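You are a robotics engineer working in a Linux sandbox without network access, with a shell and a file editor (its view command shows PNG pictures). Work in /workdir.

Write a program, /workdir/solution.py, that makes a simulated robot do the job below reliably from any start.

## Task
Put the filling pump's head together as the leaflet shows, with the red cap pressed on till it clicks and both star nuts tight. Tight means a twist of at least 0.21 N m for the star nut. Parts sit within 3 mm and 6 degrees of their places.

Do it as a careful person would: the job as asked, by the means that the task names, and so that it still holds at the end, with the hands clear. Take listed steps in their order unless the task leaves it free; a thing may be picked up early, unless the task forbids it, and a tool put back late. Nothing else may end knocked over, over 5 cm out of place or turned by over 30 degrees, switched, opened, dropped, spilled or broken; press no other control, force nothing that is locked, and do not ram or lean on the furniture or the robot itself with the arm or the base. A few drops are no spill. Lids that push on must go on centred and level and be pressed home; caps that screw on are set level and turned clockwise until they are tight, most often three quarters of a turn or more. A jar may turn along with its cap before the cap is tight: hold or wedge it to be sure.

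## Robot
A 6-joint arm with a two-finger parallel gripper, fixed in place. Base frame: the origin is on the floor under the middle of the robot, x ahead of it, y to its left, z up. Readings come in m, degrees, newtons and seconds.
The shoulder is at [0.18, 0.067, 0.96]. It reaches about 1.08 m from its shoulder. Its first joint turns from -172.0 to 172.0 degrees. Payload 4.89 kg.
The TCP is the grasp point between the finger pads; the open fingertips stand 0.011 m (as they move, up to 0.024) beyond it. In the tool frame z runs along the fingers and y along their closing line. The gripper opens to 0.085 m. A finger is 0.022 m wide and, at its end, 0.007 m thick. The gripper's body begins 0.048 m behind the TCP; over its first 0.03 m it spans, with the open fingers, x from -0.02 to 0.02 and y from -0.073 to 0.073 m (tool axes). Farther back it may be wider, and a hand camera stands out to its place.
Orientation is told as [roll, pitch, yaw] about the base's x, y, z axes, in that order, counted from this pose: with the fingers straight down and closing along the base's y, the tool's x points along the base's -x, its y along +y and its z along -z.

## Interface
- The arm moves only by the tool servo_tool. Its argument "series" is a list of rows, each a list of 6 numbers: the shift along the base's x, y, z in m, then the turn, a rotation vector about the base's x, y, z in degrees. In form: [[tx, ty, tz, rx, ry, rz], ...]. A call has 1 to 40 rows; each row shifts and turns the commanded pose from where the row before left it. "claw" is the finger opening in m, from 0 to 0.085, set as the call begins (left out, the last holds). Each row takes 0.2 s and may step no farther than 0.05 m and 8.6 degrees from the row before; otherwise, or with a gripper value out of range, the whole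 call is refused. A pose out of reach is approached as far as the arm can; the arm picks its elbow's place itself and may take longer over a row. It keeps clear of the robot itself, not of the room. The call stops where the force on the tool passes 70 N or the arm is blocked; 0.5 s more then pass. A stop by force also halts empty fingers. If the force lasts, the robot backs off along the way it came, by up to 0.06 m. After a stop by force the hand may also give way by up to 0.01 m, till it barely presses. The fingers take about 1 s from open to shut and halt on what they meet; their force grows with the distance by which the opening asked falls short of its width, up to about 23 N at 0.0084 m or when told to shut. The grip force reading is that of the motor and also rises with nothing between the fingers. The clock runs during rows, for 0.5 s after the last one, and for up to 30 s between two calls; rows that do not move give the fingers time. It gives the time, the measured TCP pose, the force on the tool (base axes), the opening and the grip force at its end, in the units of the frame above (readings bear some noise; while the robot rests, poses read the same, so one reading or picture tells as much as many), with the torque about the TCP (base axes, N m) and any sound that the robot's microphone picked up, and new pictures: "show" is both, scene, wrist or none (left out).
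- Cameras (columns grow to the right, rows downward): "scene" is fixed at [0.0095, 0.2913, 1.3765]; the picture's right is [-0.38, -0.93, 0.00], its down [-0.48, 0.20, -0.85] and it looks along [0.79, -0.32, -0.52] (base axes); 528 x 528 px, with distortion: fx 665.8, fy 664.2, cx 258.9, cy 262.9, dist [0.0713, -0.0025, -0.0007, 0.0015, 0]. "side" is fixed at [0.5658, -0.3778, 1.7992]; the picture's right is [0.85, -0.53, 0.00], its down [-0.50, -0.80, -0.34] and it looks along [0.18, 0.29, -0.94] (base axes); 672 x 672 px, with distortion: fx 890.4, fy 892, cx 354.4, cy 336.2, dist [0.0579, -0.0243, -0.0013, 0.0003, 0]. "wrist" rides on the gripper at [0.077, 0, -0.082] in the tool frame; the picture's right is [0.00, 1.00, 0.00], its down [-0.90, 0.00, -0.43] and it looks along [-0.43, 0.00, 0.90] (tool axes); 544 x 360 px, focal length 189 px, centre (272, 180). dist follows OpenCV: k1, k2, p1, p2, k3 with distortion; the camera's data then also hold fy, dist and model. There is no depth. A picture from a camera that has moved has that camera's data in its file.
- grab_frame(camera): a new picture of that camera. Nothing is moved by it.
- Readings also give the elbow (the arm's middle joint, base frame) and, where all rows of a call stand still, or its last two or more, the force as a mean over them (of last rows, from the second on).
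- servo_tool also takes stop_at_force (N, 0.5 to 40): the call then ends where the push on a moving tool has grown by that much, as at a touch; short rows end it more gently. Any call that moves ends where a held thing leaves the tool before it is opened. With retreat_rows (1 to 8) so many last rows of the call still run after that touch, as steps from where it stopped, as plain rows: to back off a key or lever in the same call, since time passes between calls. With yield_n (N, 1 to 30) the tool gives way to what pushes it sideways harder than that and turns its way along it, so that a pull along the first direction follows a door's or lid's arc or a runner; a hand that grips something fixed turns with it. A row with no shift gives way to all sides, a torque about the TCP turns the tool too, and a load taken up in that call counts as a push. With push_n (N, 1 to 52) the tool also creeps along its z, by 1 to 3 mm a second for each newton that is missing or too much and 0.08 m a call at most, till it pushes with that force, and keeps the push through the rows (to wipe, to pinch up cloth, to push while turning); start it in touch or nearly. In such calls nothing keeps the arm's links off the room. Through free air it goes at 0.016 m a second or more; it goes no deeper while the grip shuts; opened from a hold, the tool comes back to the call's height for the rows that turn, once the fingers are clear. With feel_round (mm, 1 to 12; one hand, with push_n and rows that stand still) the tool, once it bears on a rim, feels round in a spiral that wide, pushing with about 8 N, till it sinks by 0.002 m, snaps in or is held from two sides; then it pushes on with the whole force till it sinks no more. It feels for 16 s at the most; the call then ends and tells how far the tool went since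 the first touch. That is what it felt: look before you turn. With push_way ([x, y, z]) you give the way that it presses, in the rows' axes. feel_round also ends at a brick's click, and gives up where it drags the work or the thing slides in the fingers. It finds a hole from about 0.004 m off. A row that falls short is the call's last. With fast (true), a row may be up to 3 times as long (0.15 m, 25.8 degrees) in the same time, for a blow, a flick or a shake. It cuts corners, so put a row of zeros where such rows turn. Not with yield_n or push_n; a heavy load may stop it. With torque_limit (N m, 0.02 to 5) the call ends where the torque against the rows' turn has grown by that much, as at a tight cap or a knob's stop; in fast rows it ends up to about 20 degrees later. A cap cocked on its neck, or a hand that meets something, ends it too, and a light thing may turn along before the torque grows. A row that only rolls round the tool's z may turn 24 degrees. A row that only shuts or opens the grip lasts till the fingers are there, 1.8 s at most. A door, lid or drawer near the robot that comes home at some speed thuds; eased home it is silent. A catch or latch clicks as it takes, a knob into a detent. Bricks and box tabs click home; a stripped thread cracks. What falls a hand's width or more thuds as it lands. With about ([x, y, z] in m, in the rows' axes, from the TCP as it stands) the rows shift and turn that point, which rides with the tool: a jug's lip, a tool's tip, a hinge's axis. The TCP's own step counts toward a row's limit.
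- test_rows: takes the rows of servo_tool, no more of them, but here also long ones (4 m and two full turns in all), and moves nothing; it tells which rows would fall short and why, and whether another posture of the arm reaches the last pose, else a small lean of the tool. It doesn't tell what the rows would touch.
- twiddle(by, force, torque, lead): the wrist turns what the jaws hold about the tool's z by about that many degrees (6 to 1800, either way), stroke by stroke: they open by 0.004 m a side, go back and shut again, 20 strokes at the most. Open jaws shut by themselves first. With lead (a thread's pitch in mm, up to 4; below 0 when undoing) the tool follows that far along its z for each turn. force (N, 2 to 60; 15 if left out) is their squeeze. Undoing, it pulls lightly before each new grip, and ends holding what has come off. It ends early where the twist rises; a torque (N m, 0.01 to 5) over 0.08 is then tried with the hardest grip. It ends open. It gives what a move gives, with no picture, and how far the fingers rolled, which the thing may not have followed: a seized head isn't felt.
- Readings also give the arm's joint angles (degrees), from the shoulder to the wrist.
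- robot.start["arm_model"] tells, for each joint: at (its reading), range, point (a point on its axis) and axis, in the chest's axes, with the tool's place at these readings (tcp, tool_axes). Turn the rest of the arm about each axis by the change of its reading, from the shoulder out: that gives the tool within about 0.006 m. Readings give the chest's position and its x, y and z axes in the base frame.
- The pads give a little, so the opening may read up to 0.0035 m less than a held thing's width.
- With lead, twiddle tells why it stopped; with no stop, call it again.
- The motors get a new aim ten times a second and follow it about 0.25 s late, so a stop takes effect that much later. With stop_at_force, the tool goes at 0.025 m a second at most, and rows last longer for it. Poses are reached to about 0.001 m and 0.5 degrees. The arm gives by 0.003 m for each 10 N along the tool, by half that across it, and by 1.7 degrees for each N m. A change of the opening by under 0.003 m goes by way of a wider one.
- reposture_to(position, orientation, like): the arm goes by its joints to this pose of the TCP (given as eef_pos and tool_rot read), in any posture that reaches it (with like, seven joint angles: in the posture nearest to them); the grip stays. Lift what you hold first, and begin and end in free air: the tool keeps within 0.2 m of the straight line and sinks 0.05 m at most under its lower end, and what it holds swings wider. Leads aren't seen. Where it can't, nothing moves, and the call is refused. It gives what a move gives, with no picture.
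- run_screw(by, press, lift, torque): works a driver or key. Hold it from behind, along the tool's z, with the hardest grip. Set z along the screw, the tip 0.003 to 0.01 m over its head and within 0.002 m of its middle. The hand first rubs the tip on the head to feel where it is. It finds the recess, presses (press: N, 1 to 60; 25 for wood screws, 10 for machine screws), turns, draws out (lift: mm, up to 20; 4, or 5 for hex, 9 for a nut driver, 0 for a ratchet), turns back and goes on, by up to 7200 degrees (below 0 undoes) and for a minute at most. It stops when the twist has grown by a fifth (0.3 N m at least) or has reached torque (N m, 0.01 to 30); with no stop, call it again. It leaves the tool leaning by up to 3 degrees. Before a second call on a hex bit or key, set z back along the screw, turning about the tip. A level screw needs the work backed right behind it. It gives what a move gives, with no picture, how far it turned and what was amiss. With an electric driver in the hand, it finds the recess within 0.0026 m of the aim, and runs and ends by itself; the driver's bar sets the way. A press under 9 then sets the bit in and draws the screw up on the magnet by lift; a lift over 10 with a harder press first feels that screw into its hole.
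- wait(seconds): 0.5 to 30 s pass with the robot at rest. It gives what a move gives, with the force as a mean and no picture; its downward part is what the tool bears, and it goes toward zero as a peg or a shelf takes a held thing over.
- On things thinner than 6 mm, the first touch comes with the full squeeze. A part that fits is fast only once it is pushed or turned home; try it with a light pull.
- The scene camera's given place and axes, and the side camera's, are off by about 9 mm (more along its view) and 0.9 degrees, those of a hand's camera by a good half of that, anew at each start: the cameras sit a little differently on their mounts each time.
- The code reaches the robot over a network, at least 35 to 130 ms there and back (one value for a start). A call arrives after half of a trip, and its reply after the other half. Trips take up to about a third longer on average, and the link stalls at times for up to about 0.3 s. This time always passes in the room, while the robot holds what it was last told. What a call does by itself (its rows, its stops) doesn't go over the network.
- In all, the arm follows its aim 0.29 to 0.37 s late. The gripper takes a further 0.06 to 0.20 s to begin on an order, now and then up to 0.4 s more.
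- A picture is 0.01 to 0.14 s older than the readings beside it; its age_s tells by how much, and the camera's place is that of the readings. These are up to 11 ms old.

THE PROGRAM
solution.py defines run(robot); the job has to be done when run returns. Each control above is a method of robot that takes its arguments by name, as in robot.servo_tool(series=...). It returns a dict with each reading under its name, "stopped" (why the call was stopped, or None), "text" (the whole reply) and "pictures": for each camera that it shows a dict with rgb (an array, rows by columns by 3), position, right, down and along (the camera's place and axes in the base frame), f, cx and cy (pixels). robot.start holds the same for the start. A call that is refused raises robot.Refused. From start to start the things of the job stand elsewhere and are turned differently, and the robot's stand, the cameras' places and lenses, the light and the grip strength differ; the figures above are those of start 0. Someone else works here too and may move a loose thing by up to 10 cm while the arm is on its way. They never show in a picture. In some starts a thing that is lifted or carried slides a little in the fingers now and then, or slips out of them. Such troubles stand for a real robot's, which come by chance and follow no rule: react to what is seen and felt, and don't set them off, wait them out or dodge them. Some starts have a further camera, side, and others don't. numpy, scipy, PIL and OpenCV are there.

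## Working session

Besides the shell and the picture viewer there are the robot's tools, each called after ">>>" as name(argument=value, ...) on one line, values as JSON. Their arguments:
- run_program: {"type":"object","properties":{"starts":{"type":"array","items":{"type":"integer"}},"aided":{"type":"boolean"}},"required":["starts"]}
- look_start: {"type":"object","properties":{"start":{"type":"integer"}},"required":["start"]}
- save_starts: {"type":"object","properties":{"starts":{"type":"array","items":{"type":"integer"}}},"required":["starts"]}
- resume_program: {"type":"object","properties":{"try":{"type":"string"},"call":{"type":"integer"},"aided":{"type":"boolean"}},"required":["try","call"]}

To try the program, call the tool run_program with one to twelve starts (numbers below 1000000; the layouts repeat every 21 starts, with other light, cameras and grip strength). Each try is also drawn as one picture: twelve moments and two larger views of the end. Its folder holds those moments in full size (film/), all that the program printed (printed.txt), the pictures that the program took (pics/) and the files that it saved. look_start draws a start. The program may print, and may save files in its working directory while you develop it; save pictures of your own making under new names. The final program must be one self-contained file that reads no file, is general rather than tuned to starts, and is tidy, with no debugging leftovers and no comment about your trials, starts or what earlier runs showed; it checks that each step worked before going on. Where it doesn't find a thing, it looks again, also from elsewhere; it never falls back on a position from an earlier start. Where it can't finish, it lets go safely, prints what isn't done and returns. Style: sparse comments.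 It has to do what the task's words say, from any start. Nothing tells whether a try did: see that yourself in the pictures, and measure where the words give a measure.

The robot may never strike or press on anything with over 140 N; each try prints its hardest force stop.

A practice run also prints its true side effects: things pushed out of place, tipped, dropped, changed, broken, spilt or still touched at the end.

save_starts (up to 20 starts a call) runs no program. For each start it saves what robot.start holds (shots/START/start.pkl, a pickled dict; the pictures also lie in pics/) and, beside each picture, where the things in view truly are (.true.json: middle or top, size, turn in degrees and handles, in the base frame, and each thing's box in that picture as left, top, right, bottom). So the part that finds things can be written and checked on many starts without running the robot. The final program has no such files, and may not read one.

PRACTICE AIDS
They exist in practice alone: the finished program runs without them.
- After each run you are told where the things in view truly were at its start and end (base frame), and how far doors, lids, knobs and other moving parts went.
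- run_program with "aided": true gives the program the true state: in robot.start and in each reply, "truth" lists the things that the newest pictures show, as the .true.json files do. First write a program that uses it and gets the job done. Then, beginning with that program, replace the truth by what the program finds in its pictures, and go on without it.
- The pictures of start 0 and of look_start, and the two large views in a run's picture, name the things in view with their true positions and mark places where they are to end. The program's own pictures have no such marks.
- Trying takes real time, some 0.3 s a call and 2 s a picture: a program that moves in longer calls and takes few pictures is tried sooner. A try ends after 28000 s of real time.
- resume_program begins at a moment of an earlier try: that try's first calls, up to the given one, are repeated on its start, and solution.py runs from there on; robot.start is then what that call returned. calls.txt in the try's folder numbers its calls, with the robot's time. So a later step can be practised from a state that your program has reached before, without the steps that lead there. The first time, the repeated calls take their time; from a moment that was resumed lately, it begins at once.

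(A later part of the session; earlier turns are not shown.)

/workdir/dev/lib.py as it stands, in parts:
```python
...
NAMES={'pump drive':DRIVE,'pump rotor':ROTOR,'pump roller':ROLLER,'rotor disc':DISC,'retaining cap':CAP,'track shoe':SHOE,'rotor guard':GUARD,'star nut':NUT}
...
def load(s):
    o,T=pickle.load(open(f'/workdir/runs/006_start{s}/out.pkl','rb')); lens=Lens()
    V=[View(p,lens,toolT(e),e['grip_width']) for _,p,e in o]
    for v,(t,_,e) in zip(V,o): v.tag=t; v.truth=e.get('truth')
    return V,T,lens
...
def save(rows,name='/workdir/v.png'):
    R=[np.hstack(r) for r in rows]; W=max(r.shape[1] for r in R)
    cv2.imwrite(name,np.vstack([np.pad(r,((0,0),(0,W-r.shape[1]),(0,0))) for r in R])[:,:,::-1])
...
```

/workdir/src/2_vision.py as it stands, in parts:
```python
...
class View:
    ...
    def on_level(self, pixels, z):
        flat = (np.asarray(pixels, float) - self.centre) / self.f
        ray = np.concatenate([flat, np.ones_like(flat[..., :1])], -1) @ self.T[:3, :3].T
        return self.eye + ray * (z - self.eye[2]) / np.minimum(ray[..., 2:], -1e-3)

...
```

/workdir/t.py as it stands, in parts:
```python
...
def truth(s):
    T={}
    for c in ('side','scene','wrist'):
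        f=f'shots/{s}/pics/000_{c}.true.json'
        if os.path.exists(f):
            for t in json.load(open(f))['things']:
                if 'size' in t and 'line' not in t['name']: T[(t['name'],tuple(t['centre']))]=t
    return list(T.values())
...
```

```bash
cd /workdir && grep -v settle runs/007_start5/log.txt | cut -c1-260 | head -110; grep settle runs/007_start5/log.txt | head -40
```

```text
rise -0.0005996826055897955 [ 0.   -0.   -0.    0.    0.01 -0.01 -0.34 -0.08 -0.08]
rotor
  clear 0.009628866755551036
  refit [ 0.13 -1.14 -0.  ] 0.21296951542632314 0.5573655494862332
   down t 39.9 at [-98.3  155.39  21.6 ] F [-0.7 -0.4  0.9] M [ 0.02  0.01 -0.01] w 70.5 0.1 None {'chest position': [0.0001, -0.0001, 0.9599], 'chest axes': [[1.0, 0.0, 0.0], [0.0, 1.0, 0.0], [0.0, 0.0, 1.0]]}
   closed t 41.7 at [-98.3  155.39  21.8 ] F [0.1 0.9 0.1] M [0.02 0.   0.  ] w 57.7 31.7 None {'mean force': [0.28, 0.02, 0.24], 'chest position': [0.0001, -0.0001, 0.9599], 'chest axes': [[1.0, 0.0, 0.0], [0.0, 1.0, 0.0], [0.0, 0.0, 1.0]]}
   hover t 45.9 at [ -0.75  -1.59 138.6 ] F [0.6 0.  0.9] M [ 0.    0.02 -0.02] w 57.7 31.3 None {'chest position': [0.0001, -0.0001, 0.9599], 'chest axes': [[1.0, 0.0, 0.0], [0.0, 1.0, 0.0], [0.0, 0.0, 1.0]]}
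  in hand [0.91 0.38 0.06] [0.01 0.03 0.33] 0.6099423662454182
   inserted t 56.1 at [ 1.54 -0.84 83.8 ] F [0.  0.1 1.4] M [-0.05  0.01  0.03] w 57.7 31.5 stopped in row 14: the force on the tool changed by as much as was asked; the commanded pose now lies on the row's line, as far along as the tool got {'chest position':
  left -0.1 [-0.15 -0.3   0.06]
   open t 57.7 at [ 1.5  -0.93 83.8 ] F [-0.1  0.5 -0.3] M [ 0.01 -0.04  0.02] w 66.6 0.0 None {'mean force': [0.0, 0.06, 0.03], 'chest position': [0.0001, -0.0001, 0.9599], 'chest axes': [[1.0, 0.0, 0.0], [0.0, 1.0, 0.0], [0.0, 0.0, 1.0]]}
   up t 59.1 at [ -0.26  -0.71 181.1 ] F [-0.4  0.1 -0.3] M [ 0.    0.03 -0.02] w 66.6 0.1 None {'chest position': [0.0001, -0.0001, 0.9599], 'chest axes': [[1.0, 0.0, 0.0], [0.0, 1.0, 0.0], [0.0, 0.0, 1.0]]}
rotor [-0.37  0.42 62.  ] -0.3974602411926945 0.5991280030407289
roller
  clear 0.00999014111903149
  refit [ 0.07 -0.08  0.  ] 4.1675159611625645 0.8664160426212171
   down t 72.3 at [ 20.66 129.02  31.1 ] F [ 0.7  0.2 -0.5] M [ 0.01 -0.04 -0.03] w 30.4 0.0 None {'chest position': [0.0001, -0.0001, 0.9599], 'chest axes': [[1.0, 0.0, 0.0], [0.0, 1.0, 0.0], [0.0, 0.0, 1.0]]}
   closed t 74.0 at [ 20.62 128.93  31.1 ] F [ 0.4 -0.2 -0.6] M [0. 0. 0.] w 17.8 31.8 None {'mean force': [0.19, 0.02, 0.29], 'chest position': [0.0001, -0.0001, 0.9599], 'chest axes': [[1.0, 0.0, 0.0], [0.0, 1.0, 0.0], [0.0, 0.0, 1.0]]}
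   hover t 77.2 at [ 19.48  -0.47 140.4 ] F [-1.4 -0.2 -1. ] M [-0.01  0.    0.01] w 17.8 32.0 None {'chest position': [0.0001, -0.0001, 0.9599], 'chest axes': [[1.0, 0.0, 0.0], [0.0, 1.0, 0.0], [0.0, 0.0, 1.0]]}
  in hand [-0.23  0.44  0.01] [ 0.06  0.03 -0.03] 0.5999709907301944
   inserted t 84.0 at [ 21.21  -0.24 103.  ] F [-0.8  1.7  4.1] M [ 0.06  0.03 -0.02] w 17.8 31.5 None {'chest position': [0.0001, -0.0, 0.9599], 'chest axes': [[1.0, 0.0, 0.0001], [0.0, 1.0, -0.0001], [-0.0001, 0.0001, 1.0]]}
  left 0.1 [-0.31  0.56 -0.09]
   open t 86.0 at [ 21.21  -0.24 103.  ] F [ 0.2 -0.3  0. ] M [0.02 0.04 0.  ] w 23.3 0.0 None {'mean force': [-0.06, -0.03, 0.19], 'chest position': [0.0001, -0.0001, 0.9599], 'chest axes': [[1.0, 0.0, 0.0], [0.0, 1.0, 0.0], [0.0, 0.0, 1.0]]}
   up t 87.4 at [ 21.62  -2.06 178.  ] F [0.4 0.7 0.8] M [0.02 0.02 0.  ] w 23.3 0.0 None {'chest position': [0.0001, -0.0001, 0.9599], 'chest axes': [[1.0, 0.0, 0.0], [0.0, 1.0, 0.0], [0.0, 0.0, 1.0]]}
roller
  clear 0.009946434329331255
  refit [-0.12 -0.22 -0.  ] 2.227600600230005 0.8666548440620566
   down t 93.4 at [168.53  15.47  31.1 ] F [-0.2  0.1 -0.8] M [0.01 0.04 0.  ] w 30.4 0.1 None {'chest position': [0.0001, -0.0001, 0.9599], 'chest axes': [[1.0, 0.0, 0.0], [0.0, 1.0, 0.0], [0.0, 0.0, 1.0]]}
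   closed t 95.0 at [168.53  15.47  31.1 ] F [-0.5 -0.6  0.3] M [ 0.03 -0.01  0.02] w 16.9 31.5 None {'mean force': [-0.23, 0.17, 0.21], 'chest position': [0.0001, -0.0001, 0.9599], 'chest axes': [[1.0, 0.0, 0.0], [0.0, 1.0, 0.0], [0.0, 0.0, 1.0]]}
   hover t 99.6 at [ -2.95  19.66 137.3 ] F [ 0.1 -0.6 -0.8] M [ 0.01 -0.01  0.02] w 16.9 31.9 None {'chest position': [0.0001, -0.0001, 0.9599], 'chest axes': [[1.0, 0.0, 0.0], [0.0, 1.0, 0.0], [0.0, 0.0, 1.0]]}
  in hand [-0.59 -0.38 -0.03] [-0.04 -0.04  0.02] 0.34561124088055645
   inserted t 108.5 at [ -0.31  22.21 102.9 ] F [-2.9 -0.9  5.3] M [0.   0.07 0.01] w 16.9 31.7 None {'chest position': [0.0, -0.0, 0.9599], 'chest axes': [[1.0, 0.0, 0.0001], [0.0, 1.0, -0.0001], [-0.0001, 0.0001, 1.0]]}
  left 0.0 [-0.01 -0.42 -0.03]
   open t 110.5 at [ -0.22  22.17 103.  ] F [-0.7  0.3  0.3] M [-0.02 -0.03  0.01] w 22.9 0.1 None {'mean force': [-0.17, -0.05, 0.13], 'chest position': [0.0001, -0.0001, 0.9599], 'chest axes': [[1.0, 0.0, 0.0], [0.0, 1.0, 0.0], [0.0, 0.0, 1.0]]}
   up t 112.0 at [ -1.76  24.15 179.4 ] F [-1.3 -1.   0.4] M [0.   0.03 0.  ] w 22.9 0.0 None {'chest position': [0.0001, -0.0001, 0.9599], 'chest axes': [[1.0, 0.0, 0.0], [0.0, 1.0, 0.0], [0.0, 0.0, 1.0]]}
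roller
  clear 0.009969958390642726
  refit [ 0.79 -0.58 -0.  ] 3.4014154009731215 0.8371038901059865
   down t 123.4 at [-211.81   15.9    32.2 ] F [-0.6 -0.5 -0.8] M [ 0.01 -0.01  0.03] w 30.3 0.0 None {'chest position': [0.0001, -0.0001, 0.9599], 'chest axes': [[1.0, 0.0, 0.0], [0.0, 1.0, 0.0], [0.0, 0.0, 1.0]]}
   closed t 125.1 at [-211.81   15.9    32.3 ] F [-0.2  0.2  0.3] M [ 0.02 -0.01  0.01] w 18.2 31.7 None {'mean force': [-0.07, 0.08, -0.15], 'chest position': [0.0001, -0.0001, 0.9599], 'chest axes': [[1.0, 0.0, 0.0], [0.0, 1.0, 0.0], [0.0, 0.0, 1.0]]}
   hover t 128.6 at [-19.28   2.44 140.4 ] F [1.2 0.1 0.2] M [ 0.02 -0.04 -0.02] w 18.2 32.5 None {'chest position': [0.0001, -0.0001, 0.9599], 'chest axes': [[1.0, 0.0, 0.0], [0.0, 1.0, 0.0], [0.0, 0.0, 1.0]]}
  in hand [0.04 0.86 0.01] [ 0.1  -0.02 -0.01] 0.45650530865251526
   inserted t 138.0 at [-21.74  -0.2  104.4 ] F [-0.6 -0.2  0.3] M [-0.04  0.    0.01] w 18.2 32.1 stopped in row 9: the force on the tool changed by as much as was asked; the commanded pose now lies on the row's line, as far along as the tool got {'chest posi
  left 0.3 [ 0.08 -0.57 -0.29]
   open t 139.5 at [-21.65  -0.24 104.4 ] F [-0.3  0.5  0.3] M [ 0.03 -0.05  0.05] w 22.9 0.1 None {'mean force': [0.18, -0.05, 0.19], 'chest position': [0.0001, -0.0001, 0.9599], 'chest axes': [[1.0, 0.0, 0.0], [0.0, 1.0, 0.0], [0.0, 0.0, 1.0]]}
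   up t 141.0 at [-20.97  -1.19 179.6 ] F [-0.3  0.7 -0.1] M [ 0.   -0.01  0.  ] w 22.9 0.1 None {'chest position': [0.0001, -0.0001, 0.9599], 'chest axes': [[1.0, 0.0, 0.0], [0.0, 1.0, 0.0], [0.0, 0.0, 1.0]]}
roller
  clear 0.009967592688443001
  refit [ 0.29 -0.62 -0.  ] 9.992644009642362 0.9238105560408316
   down t 149.0 at [-182.21  115.46   32.3 ] F [ 0.3 -0.2  0.5] M [ 0.   -0.02 -0.01] w 29.5 0.1 None {'chest position': [0.0001, -0.0001, 0.9599], 'chest axes': [[1.0, 0.0, 0.0], [0.0, 1.0, 0.0], [0.0, 0.0, 1.0]]}
   closed t 150.9 at [-182.21  115.46   32.3 ] F [-0.2 -0.1 -1.2] M [-0.02 -0.01 -0.02] w 17.2 32.2 None {'mean force': [0.02, -0.08, -0.04], 'chest position': [0.0001, -0.0001, 0.9599], 'chest axes': [[1.0, 0.0, 0.0], [0.0, 1.0, 0.0], [0.0, 0.0, 1.0]]}
   hover t 155.7 at [  1.02 -18.83 139.5 ] F [-0.4  0.5  0. ] M [-0.02 -0.01  0.  ] w 17.2 31.7 None {'chest position': [0.0001, -0.0001, 0.9599], 'chest axes': [[1.0, 0.0, 0.0], [0.0, 1.0, 0.0], [0.0, 0.0, 1.0]]}
  in hand [-0.51 -0.37 -0.01] [-0.04 -0.02 -0.03] 0.32962376407065386
   inserted t 164.6 at [  0.16 -20.31 104.1 ] F [-1.2 -2.4  6.8] M [-0.01  0.06 -0.02] w 17.2 31.9 None {'chest position': [0.0, -0.0, 0.9599], 'chest axes': [[1.0, 0.0, 0.0001], [0.0, 1.0, -0.0001], [-0.0001, 0.0001, 1.0]]}
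  left 0.0 [ 0.06  0.4  -0.01]
   open t 166.6 at [  0.03 -20.36 104.1 ] F [0.7 0.7 0.4] M [-0.03 -0.04 -0.02] w 23.2 0.1 None {'mean force': [-0.2, -0.15, 0.19], 'chest position': [0.0001, -0.0001, 0.9599], 'chest axes': [[1.0, 0.0, 0.0], [0.0, 1.0, 0.0], [0.0, 0.0, 1.0]]}
   up t 168.0 at [  0.07 -20.27 176.3 ] F [ 0.  -0.5  0.5] M [-0.02 -0.01 -0.02] w 23.2 0.0 None {'chest position': [0.0001, -0.0001, 0.9599], 'chest axes': [[1.0, 0.0, 0.0], [0.0, 1.0, 0.0], [0.0, 0.0, 1.0]]}
rotor disc
  clear 0.009659601879988333
  refit [1.06 0.45 0.  ] 0.10548731566507286 0.959362664761962
   down t 180.5 at [-284.16  138.57   21.6 ] F [-0.4 -0.2  0.5] M [ 0.    0.02 -0.04] w 69.4 0.0 None {'chest position': [0.0001, -0.0001, 0.9599], 'chest axes': [[1.0, 0.0, 0.0], [0.0, 1.0, 0.0], [0.0, 0.0, 1.0]]}
   closed t 182.4 at [-284.48  138.6    21.9 ] F [ 0.3 -0.6 -0.3] M [0.02 0.02 0.  ] w 57.7 30.8 None {'mean force': [-0.1, -0.11, 0.25], 'chest position': [0.0001, -0.0001, 0.9599], 'chest axes': [[1.0, 0.0, 0.0], [0.0, 1.0, 0.0], [0.0, 0.0, 1.0]]}
   hover t 186.2 at [-11.74   7.99 190.6 ] F [ 0.1 -0.6 -1.6] M [0.12 0.04 0.02] w 0.0 25.3 stopped in row 17: the held thing left the tool; the commanded pose is now the measured one {'chest position': [0.0003, -0.0008, 0.9601], 'chest axes': [[1.0, -0.0003, 
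  in hand [0.02 0.04 0.  ] [-0.02 -0.04 -0.81] 0.0914413730913225
   inserted t 194.1 at [ -0.2    0.68 134.5 ] F [-0.1  0.4  0.6] M [-0.02  0.   -0.02] w 0.0 25.2 stopped in row 3: the force on the tool changed by as much as was asked; the commanded pose now lies on the row's line, as far along as the tool got {'chest posit
  left 20.8 [ -0.37  -0.05 -20.8 ]
   open t 196.5 at [  0.03   0.69 134.7 ] F [-0.8  0.3  0.4] M [0.01 0.   0.  ] w 65.4 0.0 None {'mean force': [0.05, 0.19, 0.37], 'chest position': [-0.0001, -0.0001, 0.9599], 'chest axes': [[1.0, 0.0, 0.0], [0.0, 1.0, 0.0], [0.0, 0.0, 1.0]]}
   up t 197.8 at [ -1.32   1.6  182.1 ] F [0.1 0.1 0.3] M [ 0.    0.   -0.02] w 65.4 0.0 None {'chest position': [-0.0001, -0.0001, 0.9599], 'chest axes': [[1.0, 0.0, 0.0], [0.0, 1.0, 0.0], [0.0, 0.0, 1.0]]}
red cap
  clear 0.009644171870977651
  refit [ 0.83  0.55 -0.  ] -29.946951353515175 0.8191543332273021
   down t 208.4 at [ 244.26 -119.47   27.8 ] F [ 0.9 -0.1  0.8] M [ 0.02  0.   -0.01] w 33.4 0.1 None {'chest position': [-0.0001, -0.0001, 0.9599], 'chest axes': [[1.0, 0.0, 0.0], [0.0, 1.0, 0.0], [0.0, 0.0, 1.0]]}
   closed t 210.2 at [ 244.22 -119.56   27.8 ] F [0.5 0.2 0.5] M [ 0.01  0.02 -0.01] w 21.9 31.8 None {'mean force': [0.24, -0.02, -0.05], 'chest position': [-0.0001, -0.0001, 0.9599], 'chest axes': [[1.0, 0.0, 0.0], [0.0, 1.0, 0.0], [0.0, 0.0, 1.0]]}
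   hover t 214.2 at [  1.32  -0.85 145.4 ] F [-0.1 -0.3 -0.6] M [0.01 0.03 0.02] w 21.9 31.3 None {'chest position': [-0.0001, -0.0001, 0.9599], 'chest axes': [[1.0, 0.0, 0.0], [0.0, 1.0, 0.0], [0.0, 0.0, 1.0]]}
  in hand [-0.14  0.48 -0.  ] [ 0.02 -0.    0.  ] 0.8819896255886556
   inserted t 222.4 at [  0.14  -0.56 129.5 ] F [-0.5 -1.1 -2.7] M [-0.09 -0.09 -0.01] w 21.9 31.5 stopped in row 5: the force on the tool changed by as much as was asked; the commanded pose now lies on the row's line, as far along as the tool got {'chest posi
  left 1.7 [-0.06 -0.33 -1.71]
   press t 223.6 at [  0.14  -0.56 129.5 ] F [ 0.8 -2.5  2.8] M [-0.06 -0.07 -0.01] w 21.9 31.9 None {'chest position': [-0.0001, -0.0001, 0.9599], 'chest axes': [[1.0, 0.0, 0.0], [0.0, 1.0, 0.0], [0.0, 0.0, 1.0]]}
t: 223.6
eef_pos: [0.3959, -0.5647, 0.8689]
tool_rot: [0.2, 0.3, -83.0]
contact_force: [0.8, -2.5, 2.8]
wrist_torque: [-0.06, -0.07, -0.01]
grip_width: 0.0219
finger_force: 31.9
joint angles: [-71.1, 30.6, 0.0, 92.6, 122.9, 89.8, 11.9]
elbow: [0.1367, -0.2001, 1.3267]
joints allow a turn about the tool's z of: [160.0, -180.0]
chest position: [-0.0001, -0.0001, 0.9599]
chest axes: [[1.0, 0.0, 0.0],
   press t 224.7 at [  0.14  -0.56 129.5 ] F [ 1.9 -1.7  6.6] M [-0.01 -0.04 -0.02] w 21.9 31.7 None {'chest position': [-0.0001, 0.0, 0.9599], 'chest axes': [[1.0, 0.0, 0.0001], [0.0, 1.0, -0.0001], [-0.0001, 0.0001, 1.0]]}
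t: 224.7
eef_pos: [0.3959, -0.5647, 0.8689]
tool_rot: [0.2, 0.3, -83.0]
contact_force: [1.9, -1.7, 6.6]
wrist_torque: [-0.01, -0.04, -0.02]
grip_width: 0.0219
finger_force: 31.7
joint angles: [-71.1, 30.6, 0.0, 92.6, 122.9, 89.8, 11.9]
elbow: [0.1367, -0.2001, 1.3267]
joints allow a turn about the tool's z of: [160.0, -180.0]
chest position: [-0.0001, 0.0, 0.9599]
chest axes: [[1.0, 0.0, 0.0001], 
   press t 225.7 at [  0.14  -0.56 129.5 ] F [ 1.1 -0.7  9.2] M [ 0.01 -0.02  0.  ] w 21.9 31.7 None {'chest position': [-0.0002, 0.0001, 0.9599], 'chest axes': [[1.0, 0.0, 0.0001], [0.0, 1.0, -0.0002], [-0.0001, 0.0002, 1.0]]}
t: 225.7
eef_pos: [0.3959, -0.5647, 0.8689]
tool_rot: [0.2, 0.3, -83.0]
contact_force: [1.1, -0.7, 9.2]
wrist_torque: [0.01, -0.02, 0.0]
grip_width: 0.0219
     settle [ 1.44 -1.15  0.56] [ 0.28 -0.1  -0.21]
     settle [-0.66 -0.15  0.26] [0.   0.32 0.29]
     settle [-0.76 -0.15  0.26] [-0.13 -0.38 -0.21]
     settle [-0.16 -0.85 -0.74] [ 0.    0.32 -0.21]
     settle [-0.06 -0.95  0.26] [ 0.28 -0.1   0.19]
     settle [-1.15  1.2   0.06] [ 0.08 -0.11  0.06]
     settle [ 1.05  0.   -0.14] [ 0.08 -0.11  0.06]
     settle [-0.25  0.4  -0.94] [ 0.08 -0.11  0.06]
     settle [-0.55  0.6   0.36] [-0.26  0.26  0.06]
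     settle [ 0.15 -0.6   0.36] [ 0.08 -0.11  0.06]
     settle [-1.76  1.53  0.85] [0.17 0.32 0.32]
     settle [-0.26 -0.47 -0.25] [-0.22 -0.01 -0.18]
     settle [ 0.64  0.23 -0.15] [-0.22 -0.01 -0.18]
     settle [ 0.44  0.03 -1.35] [ 0.41 -0.12  0.32]
     settle [-0.56 -0.37  0.25] [-0.22 -0.01 -0.18]
     settle [-1.21 -0.74  0.11] [-0.01 -0.07  0.17]
     settle [ 0.79  0.26 -0.69] [ 0.37  0.32 -0.33]
     settle [0.49 0.46 1.21] [-0.01 -0.07  0.17]
     settle [-0.11 -0.14  0.51] [-0.01 -0.07  0.17]
     settle [-2.1   0.75 -0.45] [-0.19 -0.05 -0.1 ]
     settle [ 0.   -0.05  0.35] [ 0.23  0.27 -0.11]
     settle [-0.11  0.68 -0.63] [-0.02  0.16  0.05]
     settle [-0.71  1.28  0.47] [-0.02  0.16  0.05]
     settle [ 0.19 -0.82 -0.63] [ 0.36 -0.22  0.04]
     settle [-0.61  0.18 -0.63] [-0.44 -0.13  0.05]
     settle [ 0.19  0.58 -0.53] [-0.02  0.16  0.05]
     settle [-1.27 -0.87  0.25] [0.1  0.03 0.19]
     settle [-0.37 -0.37  1.25] [0.1  0.03 0.19]
     settle [-0.27  1.23 -0.75] [ 0.1   0.03 -0.31]
     settle [0.43 0.43 0.35] [-0.23  0.45  0.19]
     settle [0.33 0.53 0.25] [-0.23 -0.27  0.19]
     settle [0.58 0.63 0.51] [ 0.39  0.17 -0.08]
     settle [ 0.28 -0.97  0.61] [-0.08 -0.25  0.42]
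     settle [-0.52  0.23 -0.19] [-0.28  0.21 -0.18]
     settle [ 0.38 -0.67 -0.39] [ 0.01 -0.21 -0.18]
     settle [ 1.08 -0.17 -0.19] [0.39 0.17 0.32]
     settle [ 1.    0.78 -0.65] [-0.01  0.22 -0.08]
     settle [-0.7  -0.62 -0.75] [-0.01  0.22 -0.08]
     settle [-1.2   0.28 -0.75] [ 0.32 -0.17  0.42]
     settle [ 0.3   0.18 -0.85] [-0.4  -0.1  -0.08]
```

View /workdir/runs/007_start5/film.png

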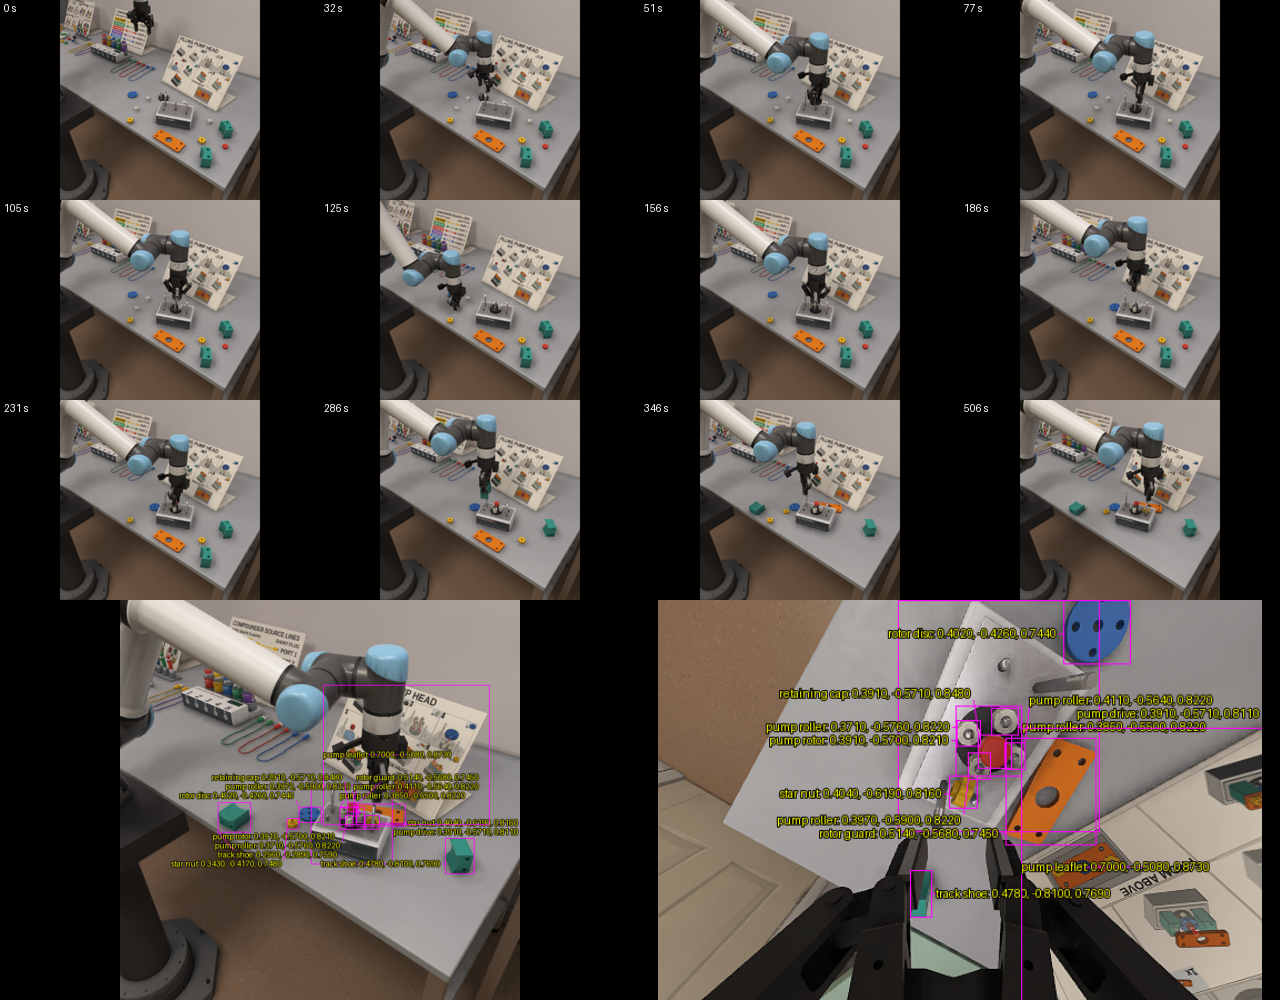

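```bash
cd /workdir && grep -v settle runs/007_start5/log.txt | grep -Ev "^(t:|eef_pos|tool_rot|contact_force|wrist_torque|grip_width|finger_force|joint|elbow|chest|truth)" | sed -E "s/'chest position'.*\]\]//; s/'mean force': \[[^]]*\], //" | cut -c1-330 | sed -n '/^red cap/,$p' | head -90
cat > dev/a2.py <<'E'
from lib import *
O=pickle.load(open('../runs/007_start5/out.pkl','rb')); last=None
for o in O:
    if o[0] in('H','lens'): continue
    d=[(t['centre'],t['yaw']) for t in o[2]['truth'] or [] if t['name']=='pump drive']
    if d and d!=last: print(o[0],o[2]['t'],d); last=d
E
cd dev; python a2.py
```

```text
red cap
  clear 0.009644171870977651
  refit [ 0.83  0.55 -0.  ] -29.946951353515175 0.8191543332273021
   down t 208.4 at [ 244.26 -119.47   27.8 ] F [ 0.9 -0.1  0.8] M [ 0.02  0.   -0.01] w 33.4 0.1 None {}
   closed t 210.2 at [ 244.22 -119.56   27.8 ] F [0.5 0.2 0.5] M [ 0.01  0.02 -0.01] w 21.9 31.8 None {}
   hover t 214.2 at [  1.32  -0.85 145.4 ] F [-0.1 -0.3 -0.6] M [0.01 0.03 0.02] w 21.9 31.3 None {}
  in hand [-0.14  0.48 -0.  ] [ 0.02 -0.    0.  ] 0.8819896255886556
   inserted t 222.4 at [  0.14  -0.56 129.5 ] F [-0.5 -1.1 -2.7] M [-0.09 -0.09 -0.01] w 21.9 31.5 stopped in row 5: the force on the tool changed by as much as was asked; the commanded pose now lies on the row's line, as far along as the tool got {, 'heard': 'snap', 'stopped in row 5': "the force on the tool changed by as much 
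  left 1.7 [-0.06 -0.33 -1.71]
   press t 223.6 at [  0.14  -0.56 129.5 ] F [ 0.8 -2.5  2.8] M [-0.06 -0.07 -0.01] w 21.9 31.9 None {}
   press t 224.7 at [  0.14  -0.56 129.5 ] F [ 1.9 -1.7  6.6] M [-0.01 -0.04 -0.02] w 21.9 31.7 None {}
   press t 225.7 at [  0.14  -0.56 129.5 ] F [ 1.1 -0.7  9.2] M [ 0.01 -0.02  0.  ] w 21.9 31.7 None {}
   press t 226.8 at [  0.14  -0.56 129.5 ] F [ 0.2  0.3 11.3] M [ 0.05 -0.04  0.02] w 21.9 32.1 None {}
   press t 227.9 at [  0.14  -0.56 129.5 ] F [-2.   4.1 16.7] M [0.07 0.   0.  ] w 21.9 32.3 None {}
   press t 228.9 at [  0.18  -0.47 129.4 ] F [-4.4  3.4 22.5] M [ 0.11  0.08 -0.03] w 21.9 31.4 None {}
   press t 230.0 at [  0.16  -1.   128.4 ] F [-1.1  4.1 25. ] M [ 0.06  0.   -0.04] w 21.9 32.3 None {}
   press t 231.1 at [  0.69  -0.8  126.1 ] F [-2.6  5.3 25.3] M [ 0.12  0.06 -0.03] w 21.9 32.2 None {}
   open t 233.4 at [  0.69  -0.8  126.1 ] F [ 0.3 -0.5 -0.2] M [-0.02 -0.04  0.04] w 30.2 0.0 None {}
   up t 234.7 at [ -0.06  -1.02 167.9 ] F [0.2 1.4 0.2] M [-0.03  0.01 -0.01] w 30.2 0.1 None {}
track shoe
  clear 0.009728541405258204
  refit [ 1.    1.11 -0.  ] 0.5798776313644964 0.6079686234137928
   down t 245.4 at [244.34 -36.61  53.6 ] F [0.  0.6 0.1] M [ 0.   -0.02  0.02] w 70.0 0.2 None {}
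   closed t 247.1 at [244.88 -36.63  54.  ] F [-1.1  0.1 -0.1] M [-0.03  0.04  0.03] w 58.0 31.1 None {}
   hover t 249.3 at [191.46 -25.81 196.  ] F [0.5 1.1 3.3] M [-0.07  0.05  0.01] w 0.0 21.9 stopped in row 8: the held thing left the tool; the commanded pose is now the measured one {, 'stopped in row 8': 'the held thing left the tool; the commanded pose is now the measured one'}
  in hand [1.02 0.11 0.02] [ 0.01 -0.02  1.81] 0.013022308717901176
   inserted t 261.3 at [ 51.78   0.08 127.8 ] F [ 0.4  0.5 -0.1] M [-0.02  0.04  0.01] w 0.0 22.3 stopped in row 21: the force on the tool changed by as much as was asked; the commanded pose now lies on the row's line, as far along as the tool got {, 'stopped in row 21': "the force on the tool changed by as much as was asked; th
  left 11.8 [ -0.29  -0.84 -11.77]
   open t 263.5 at [ 51.08   3.99 127.9 ] F [7.9 7.9 1.4] M [-0.13  0.11 -0.15] w 64.9 0.1 None {}
   up t 264.8 at [ 51.4  -0.3 180.4] F [0.1 0.9 0.4] M [0.02 0.   0.05] w 65.4 0.2 None {}
track shoe
  clear 0.008465053991627757
  refit [ 0.19  1.38 -0.  ] 0.12615869823446246 0.7810152648045289
   down t 274.0 at [ 168.72 -215.61   53.  ] F [ 0.2  0.7 -0.4] M [ 0.01 -0.01 -0.02] w 70.8 0.0 None {}
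   closed t 275.6 at [ 168.63 -215.57   53.1 ] F [0.2 0.1 0.3] M [-0.02  0.05  0.02] w 57.8 31.6 None {}
   hover t 282.0 at [-51.71   0.09 203.5 ] F [ 0.5  0.  -0.8] M [ 0.   -0.02  0.03] w 57.8 31.7 None {}
  in hand [0.37 0.73 0.45] [ 0.04  0.09 -0.08] 0.8608289590423671
   inserted t 284.5 at [-50.06  -0.63 195.3 ] F [ 0.4 -0.6  0.1] M [-0.04 -0.02 -0.02] w 57.8 31.0 stopped in row 4: the force on the tool changed by as much as was asked; the commanded pose now lies on the row's line, as far along as the tool got {, 'stopped in row 4': "the force on the tool changed by as much as was asked; the
  left 79.7 [ -0.1    0.32 -79.74]
   open t 286.1 at [-50.32   0.03 195.1 ] F [0.2 0.6 0.2] M [-0.01 -0.01 -0.02] w 66.6 0.4 None {}
   up t 287.3 at [-50.27  -0.1  181.3 ] F [-0.5  0.2  0.9] M [-0.03  0.06 -0.01] w 67.2 0.9 None {}
guard
  clear 0.00993524857834607
  refit [ 0.78 -0.02  0.  ] 0.07820572082042077 0.7801804317355837
   down t 293.9 at [   3.62 -150.4    20.5 ] F [-0.2  0.1  0.7] M [ 0.02  0.04 -0.01] w 70.1 0.1 None {}
   closed t 295.8 at [   3.66 -150.31   20.7 ] F [-0.1  0.1  0.2] M [ 0.02 -0.05  0.03] w 58.1 31.3 None {}
   hover t 298.9 at [ -2.31  -0.91 169.9 ] F [-0.4  0.5 -0.8] M [ 0.01  0.01 -0.02] w 58.1 30.8 None {}
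  in hand [-0.07  0.65 -0.61] [ 0.01  0.28 -0.17] 0.8499658560747987
   inserted t 302.3 at [  0.66  -0.35 163.  ] F [0.  0.2 1.3] M [0.1  0.01 0.02] w 58.1 31.5 stopped in row 3: the force on the tool changed by as much as was asked; the commanded pose now lies on the row's line, as far along as the tool got {, 'stopped in row 3': "the force on the tool changed by as much as was asked; the comma
  left 24.9 [ -0.52   0.52 -24.91]
   open t 304.0 at [  0.62  -0.44 163.  ] F [ 0.5 -0.4  0.3] M [-0.01  0.04 -0.01] w 66.1 0.1 None {}
   up t 305.1 at [ -1.1   -0.89 180.6 ] F [-0.7  0.1 -0.6] M [ 0.01  0.05 -0.01] w 66.1 0.1 None {}
star nut
  clear 0.009761056135655673
  refit [0.31 0.66 0.  ] -0.6011382323345345 0.8987593671774735
   down t 315.4 at [ 144.11 -115.03   29.3 ] F [-0.1 -0.4  0. ] M [ 0.   -0.03  0.02] w 39.2 0.1 None {}
   closed t 317.2 at [ 144.39 -115.15   29.5 ] F [ 0.7 -0.4  1.5] M [ 0.   -0.01  0.  ] w 27.5 32.0 None {}
   hover t 320.8 at [-55.3   16.16 179.1 ] F [ 0.  -0.5  0.1] M [-0.02 -0.04 -0.01] w 27.5 32.0 None {}
  in hand [-1.15  0.12 -0.02] [0.01 0.02 0.83] 0.0
   inserted t 324.5 at [-57.47  17.43 169.5 ] F [ 0.3 -0.6  1. ] M [-0.04 -0.04  0.  ] w 27.5 32.0 stopped in row 4: the force on the tool changed by as much as was asked; the commanded pose now lies on the row's line, as far along as the tool got {, 'stopped in row 4': "the force on the tool changed by as much as was asked; the
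  left 12.0 [ -0.73  -0.15 -12.02]
   twiddle t 345.9 at [-55.54  10.59 164.7 ] F [ 0.6 -0.4  0. ] M [-0.01 -0.01  0.03] w 7.0 31.8 the grip shut on nothing {, 'heard': 'thud', 'fingers rolled': 150.0, 'strokes': 2}
mean force: [-1.98, -1.26, 1.16]
heard: thud
fingers rolled: 150.0
strokes: 2
stopped: the grip shut on nothing
   twiddle t 388.0 at [-49.02  15.06 163.1 ] F [-0.3  0.1  0. ] M [-0.02  0.01  0.  ] w 14.0 0.0 it turns too hard, or the strokes slip, at about 0.16 N m {, 'fingers rolled': 257.0, 'strokes': 5}
mean force: [-0.07, 0.12, 0.0]
fingers rolled: 257.0
strokes: 5
stopped: it turns too hard, or the strokes slip, at about 0.16 N m
   twiddle t 455.2 at [-50.1   16.07 162.8 ] F [ 0.9 -0.1  0.3] M [-0.01  0.02 -0.01] w 14.2 0.0 None {, 'fingers rolled': 720.0, 'strokes': 6}
mean force: [0.0, -0.12, 0.02]
fingers rolled: 720.0
strokes: 6
   open t 456.9 at [-50.1   16.07 162.8 ] F [-0.4  0.2 -0.8] M [ 0.04 -0.01  0.  ] w 35.4 0.1 None {}
   up t 458.0 at [-49.45  16.56 180.1 ] F [-0.6  0.4 -0.6] M [ 0.   -0.01  0.  ] w 35.4 0.1 None {}
star nut
  clear 0.009983394818733558
  refit [ 1.22 -1.01  0.  ] 1.1138082438552033 0.8968927013848316
   down t 463.1 at [-211.33  -78.98   31.3 ] F [ 0.3 -0.4 -0.5] M [-0.05  0.02 -0.03] w 39.6 0.0 None {}
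   closed t 464.8 at [-211.33  -78.98   31.4 ] F [0.  0.6 0.4] M [-0.02  0.01  0.01] w 27.9 32.0 None {}
   hover t 468.5 at [ 54.74 -15.93 180.1 ] F [ 0.4 -0.3 -0.2] M [ 0.01  0.01 -0.01] w 27.9 31.6 None {}
  in hand [-0.41  0.68  0.06] [ 0.06  0.18 -0.16] 0.9129278578103762
   inserted t 476.5 at [ 54.94 -17.98 168.7 ] F [ 0.4 -0.4  1.1] M [-0.01  0.04 -0.03] w 27.9 31.5 stopped in row 5: the force on the tool changed by as much as was asked; the commanded pose now lies on the row's line, as far along as the tool got {, 'stopped in row 5': "the force on the tool changed by as much as was asked; the
  left 9.2 [ 0.39 -0.25 -9.24]
   twiddle t 497.9 at [ 53.63 -19.48 167.  ] F [-0.3  0.  -0.8] M [-0.01  0.02  0.03] w 0.3 20.8 the grip shut on nothing {, 'fingers rolled': 160.0, 'strokes': 2}
mean force: [0.03, 0.01, 0.1]
fingers rolled: 160.0
cal 4.3 [([0.396, -0.565, 0.811], -67.0)]
after shoe 264.8 [([0.391, -0.573, 0.811], -73.0)]
tw 345.9 [([0.39, -0.573, 0.811], -73.0)]
tw 388.0 [([0.39, -0.572, 0.811], -73.0)]
tw 455.2 [([0.391, -0.571, 0.811], -73.0)]
```

```bash
cd /workdir/dev && cat > a3.py <<'E'
from lib import *
O=pickle.load(open('../runs/007_start5/out.pkl','rb')); ims=[]
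for o in O:
    if o[0] in('H','lens'): continue
    if o[0].startswith('hover') or o[0] in('closed star nut',):
        im=cv2.resize(o[1]['rgb'][130:330,172:372],None,fx=1.6,fy=1.6,interpolation=cv2.INTER_CUBIC); cv2.putText(im,o[0],(2,14),0,.5,(255,255,0)); ims.append(im)
        if 'nut' in o[0]: print(o[0],o[2]['eef_pos'],[(t['centre'],t['tilt']) for t in o[2]['truth'] if 'nut' in t['name']])
save([ims[:5],ims[5:10],ims[10:]])
E
python a3.py
```

```text
closed star nut [0.3484, -0.7427, 0.7689] [([0.349, -0.743, 0.749], 0), ([0.239, -0.403, 0.748], 0)]
hover star nut [0.3891, -0.5072, 0.9185] [([0.389, -0.508, 0.9], 0), ([0.239, -0.403, 0.748], 0)]
closed star nut [0.2396, -0.4021, 0.7708] [([0.343, -0.417, 0.748], 180), ([0.24, -0.403, 0.749], 0)]
hover star nut [0.4036, -0.6209, 0.9195] [([0.343, -0.417, 0.748], 180), ([0.404, -0.622, 0.897], 0)]
```

View /workdir/v.png

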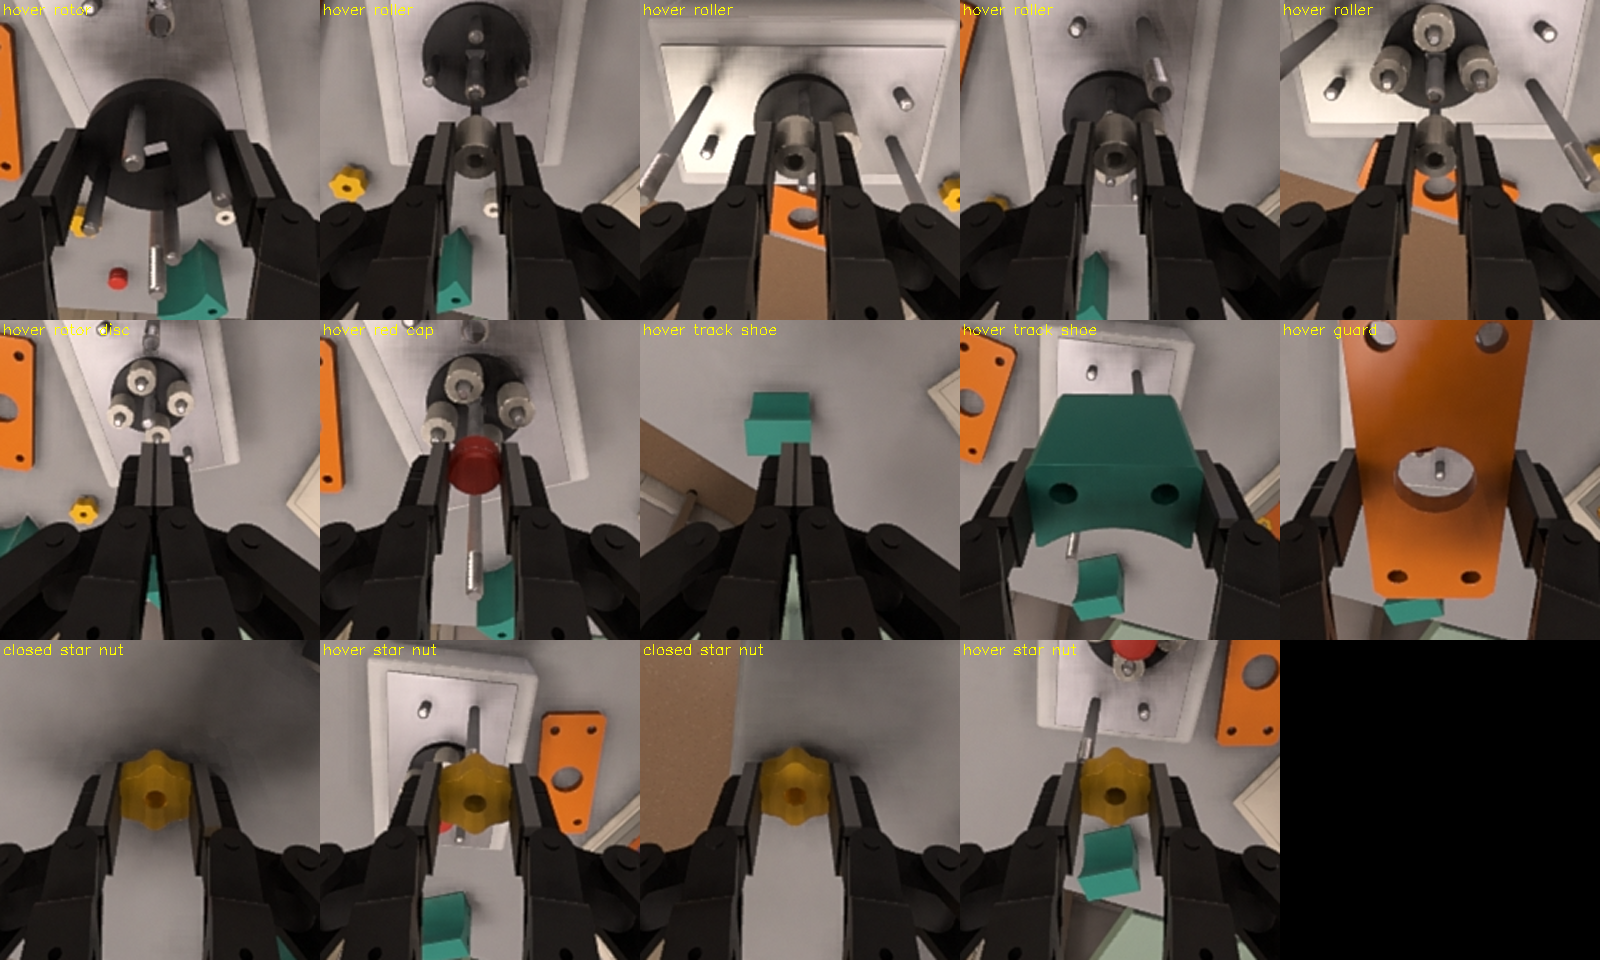

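```bash
cd /workdir/dev && cat > a4.py <<'E'
from lib import *
ims=[]
for s in (0,3,14,17,18,19):
    V,T,lens=load(s); ims+= [V[0].rgb,V[1].rgb]
save([ims[0:3],ims[3:6],ims[6:9],ims[9:12]])
import sys; sys.path.insert(0,'..'); os.chdir('..')
from t import truth
for s in range(21):
    st=pickle.load(open(f'shots/{s}/start.pkl','rb')); T=truth(s); c=np.mean([t['centre'] for t in T if t['name'] in NAMES],0)
    p=st['pictures']['scene']; v=View(p); a=v.on_level(v.centre,.74)
    print(s,(a-c)[:2],np.array(st['eef_pos']),st['tool_rot'],st['chest position'][2],np.array(p['position']))
E
python a4.py
```

```text
0 [ 0.16 -0.06] [ 0.42 -0.37  1.12] [0.0, 0.0, 0.0] 0.96 [0.01 0.29 1.38]
1 [0.01 0.01] [ 0.1  -0.58  1.04] [0.0, 0.0, 0.0] 0.9599 [ 0.05 -0.47  1.74]
2 [0.17 0.18] [0.56 0.   1.08] [0.0, 0.0, 0.0] 0.96 [ 0.   -0.91  1.56]
3 [0.02 0.28] [ 0.62 -0.09  1.04] [0.0, 0.0, 0.0] 0.96 [ 0.13 -1.5   1.65]
4 [0.09 0.18] [ 0.46 -0.25  1.07] [0.0, 0.0, 0.0] 0.9601 [-0.19 -1.36  1.66]
5 [0.11 0.18] [ 0.57 -0.21  1.07] [0.0, 0.0, 0.1] 0.9599 [-0.24 -0.97  1.44]
6 [0.11 0.09] [ 0.47 -0.16  1.06] [0.0, 0.0, 0.1] 0.9599 [ 0.2  -1.03  1.65]
7 [-0.03  0.14] [ 0.57 -0.1   1.06] [0.0, 0.0, 0.0] 0.9599 [ 0.26 -1.47  1.75]
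8 [0.03 0.16] [ 0.41 -0.24  1.06] [0.0, 0.0, 0.0] 0.9599 [ 0.05 -1.14  1.47]
9 [ 0.12 -0.12] [ 0.52 -0.26  1.1 ] [0.0, 0.0, 0.0] 0.9599 [-0.25  0.29  1.54]
10 [-0.14  0.19] [0.53 0.19 1.11] [0.0, 0.0, 0.0] 0.9602 [ 0.93 -0.71  1.55]
11 [0.02 0.2 ] [ 0.25 -0.5   1.14] [0.0, 0.0, 0.0] 0.9601 [-0.07 -1.59  1.67]
12 [0.11 0.22] [ 0.5  -0.21  1.12] [0.0, 0.0, 0.1] 0.9599 [-0.11 -1.12  1.45]
13 [ 0.08 -0.23] [ 0.41 -0.36  1.07] [0.0, 0.0, 0.0] 0.96 [-0.16  0.    1.36]
14 [-0.06 -0.02] [ 0.61 -0.09  1.09] [0.0, 0.0, 0.0] 0.96 [0.76 0.58 1.66]
15 [-0.1  0.1] [ 0.54 -0.01  1.1 ] [0.0, 0.0, 0.0] 0.9599 [ 1.01 -0.76  1.52]
16 [0.05 0.09] [ 0.41 -0.4   1.11] [0.0, 0.0, 0.0] 0.96 [ 0.04 -1.31  1.82]
17 [-0.12 -0.04] [0.45 0.13 1.14] [0.0, 0.0, 0.0] 0.9599 [0.63 0.31 1.61]
18 [-0.22  0.02] [-0.06  0.49  1.11] [0.1, 0.0, 0.0] 0.9601 [0.95 0.49 1.51]
19 [-0.03  0.03] [ 0.38 -0.34  1.1 ] [0.0, 0.0, 0.1] 0.9599 [ 0.17 -0.48  1.77]
20 [-0.04 -0.02] [ 0.34 -0.31  1.13] [-0.1, 0.0, 0.1] 0.9601 [ 0.12 -0.55  1.74]
```

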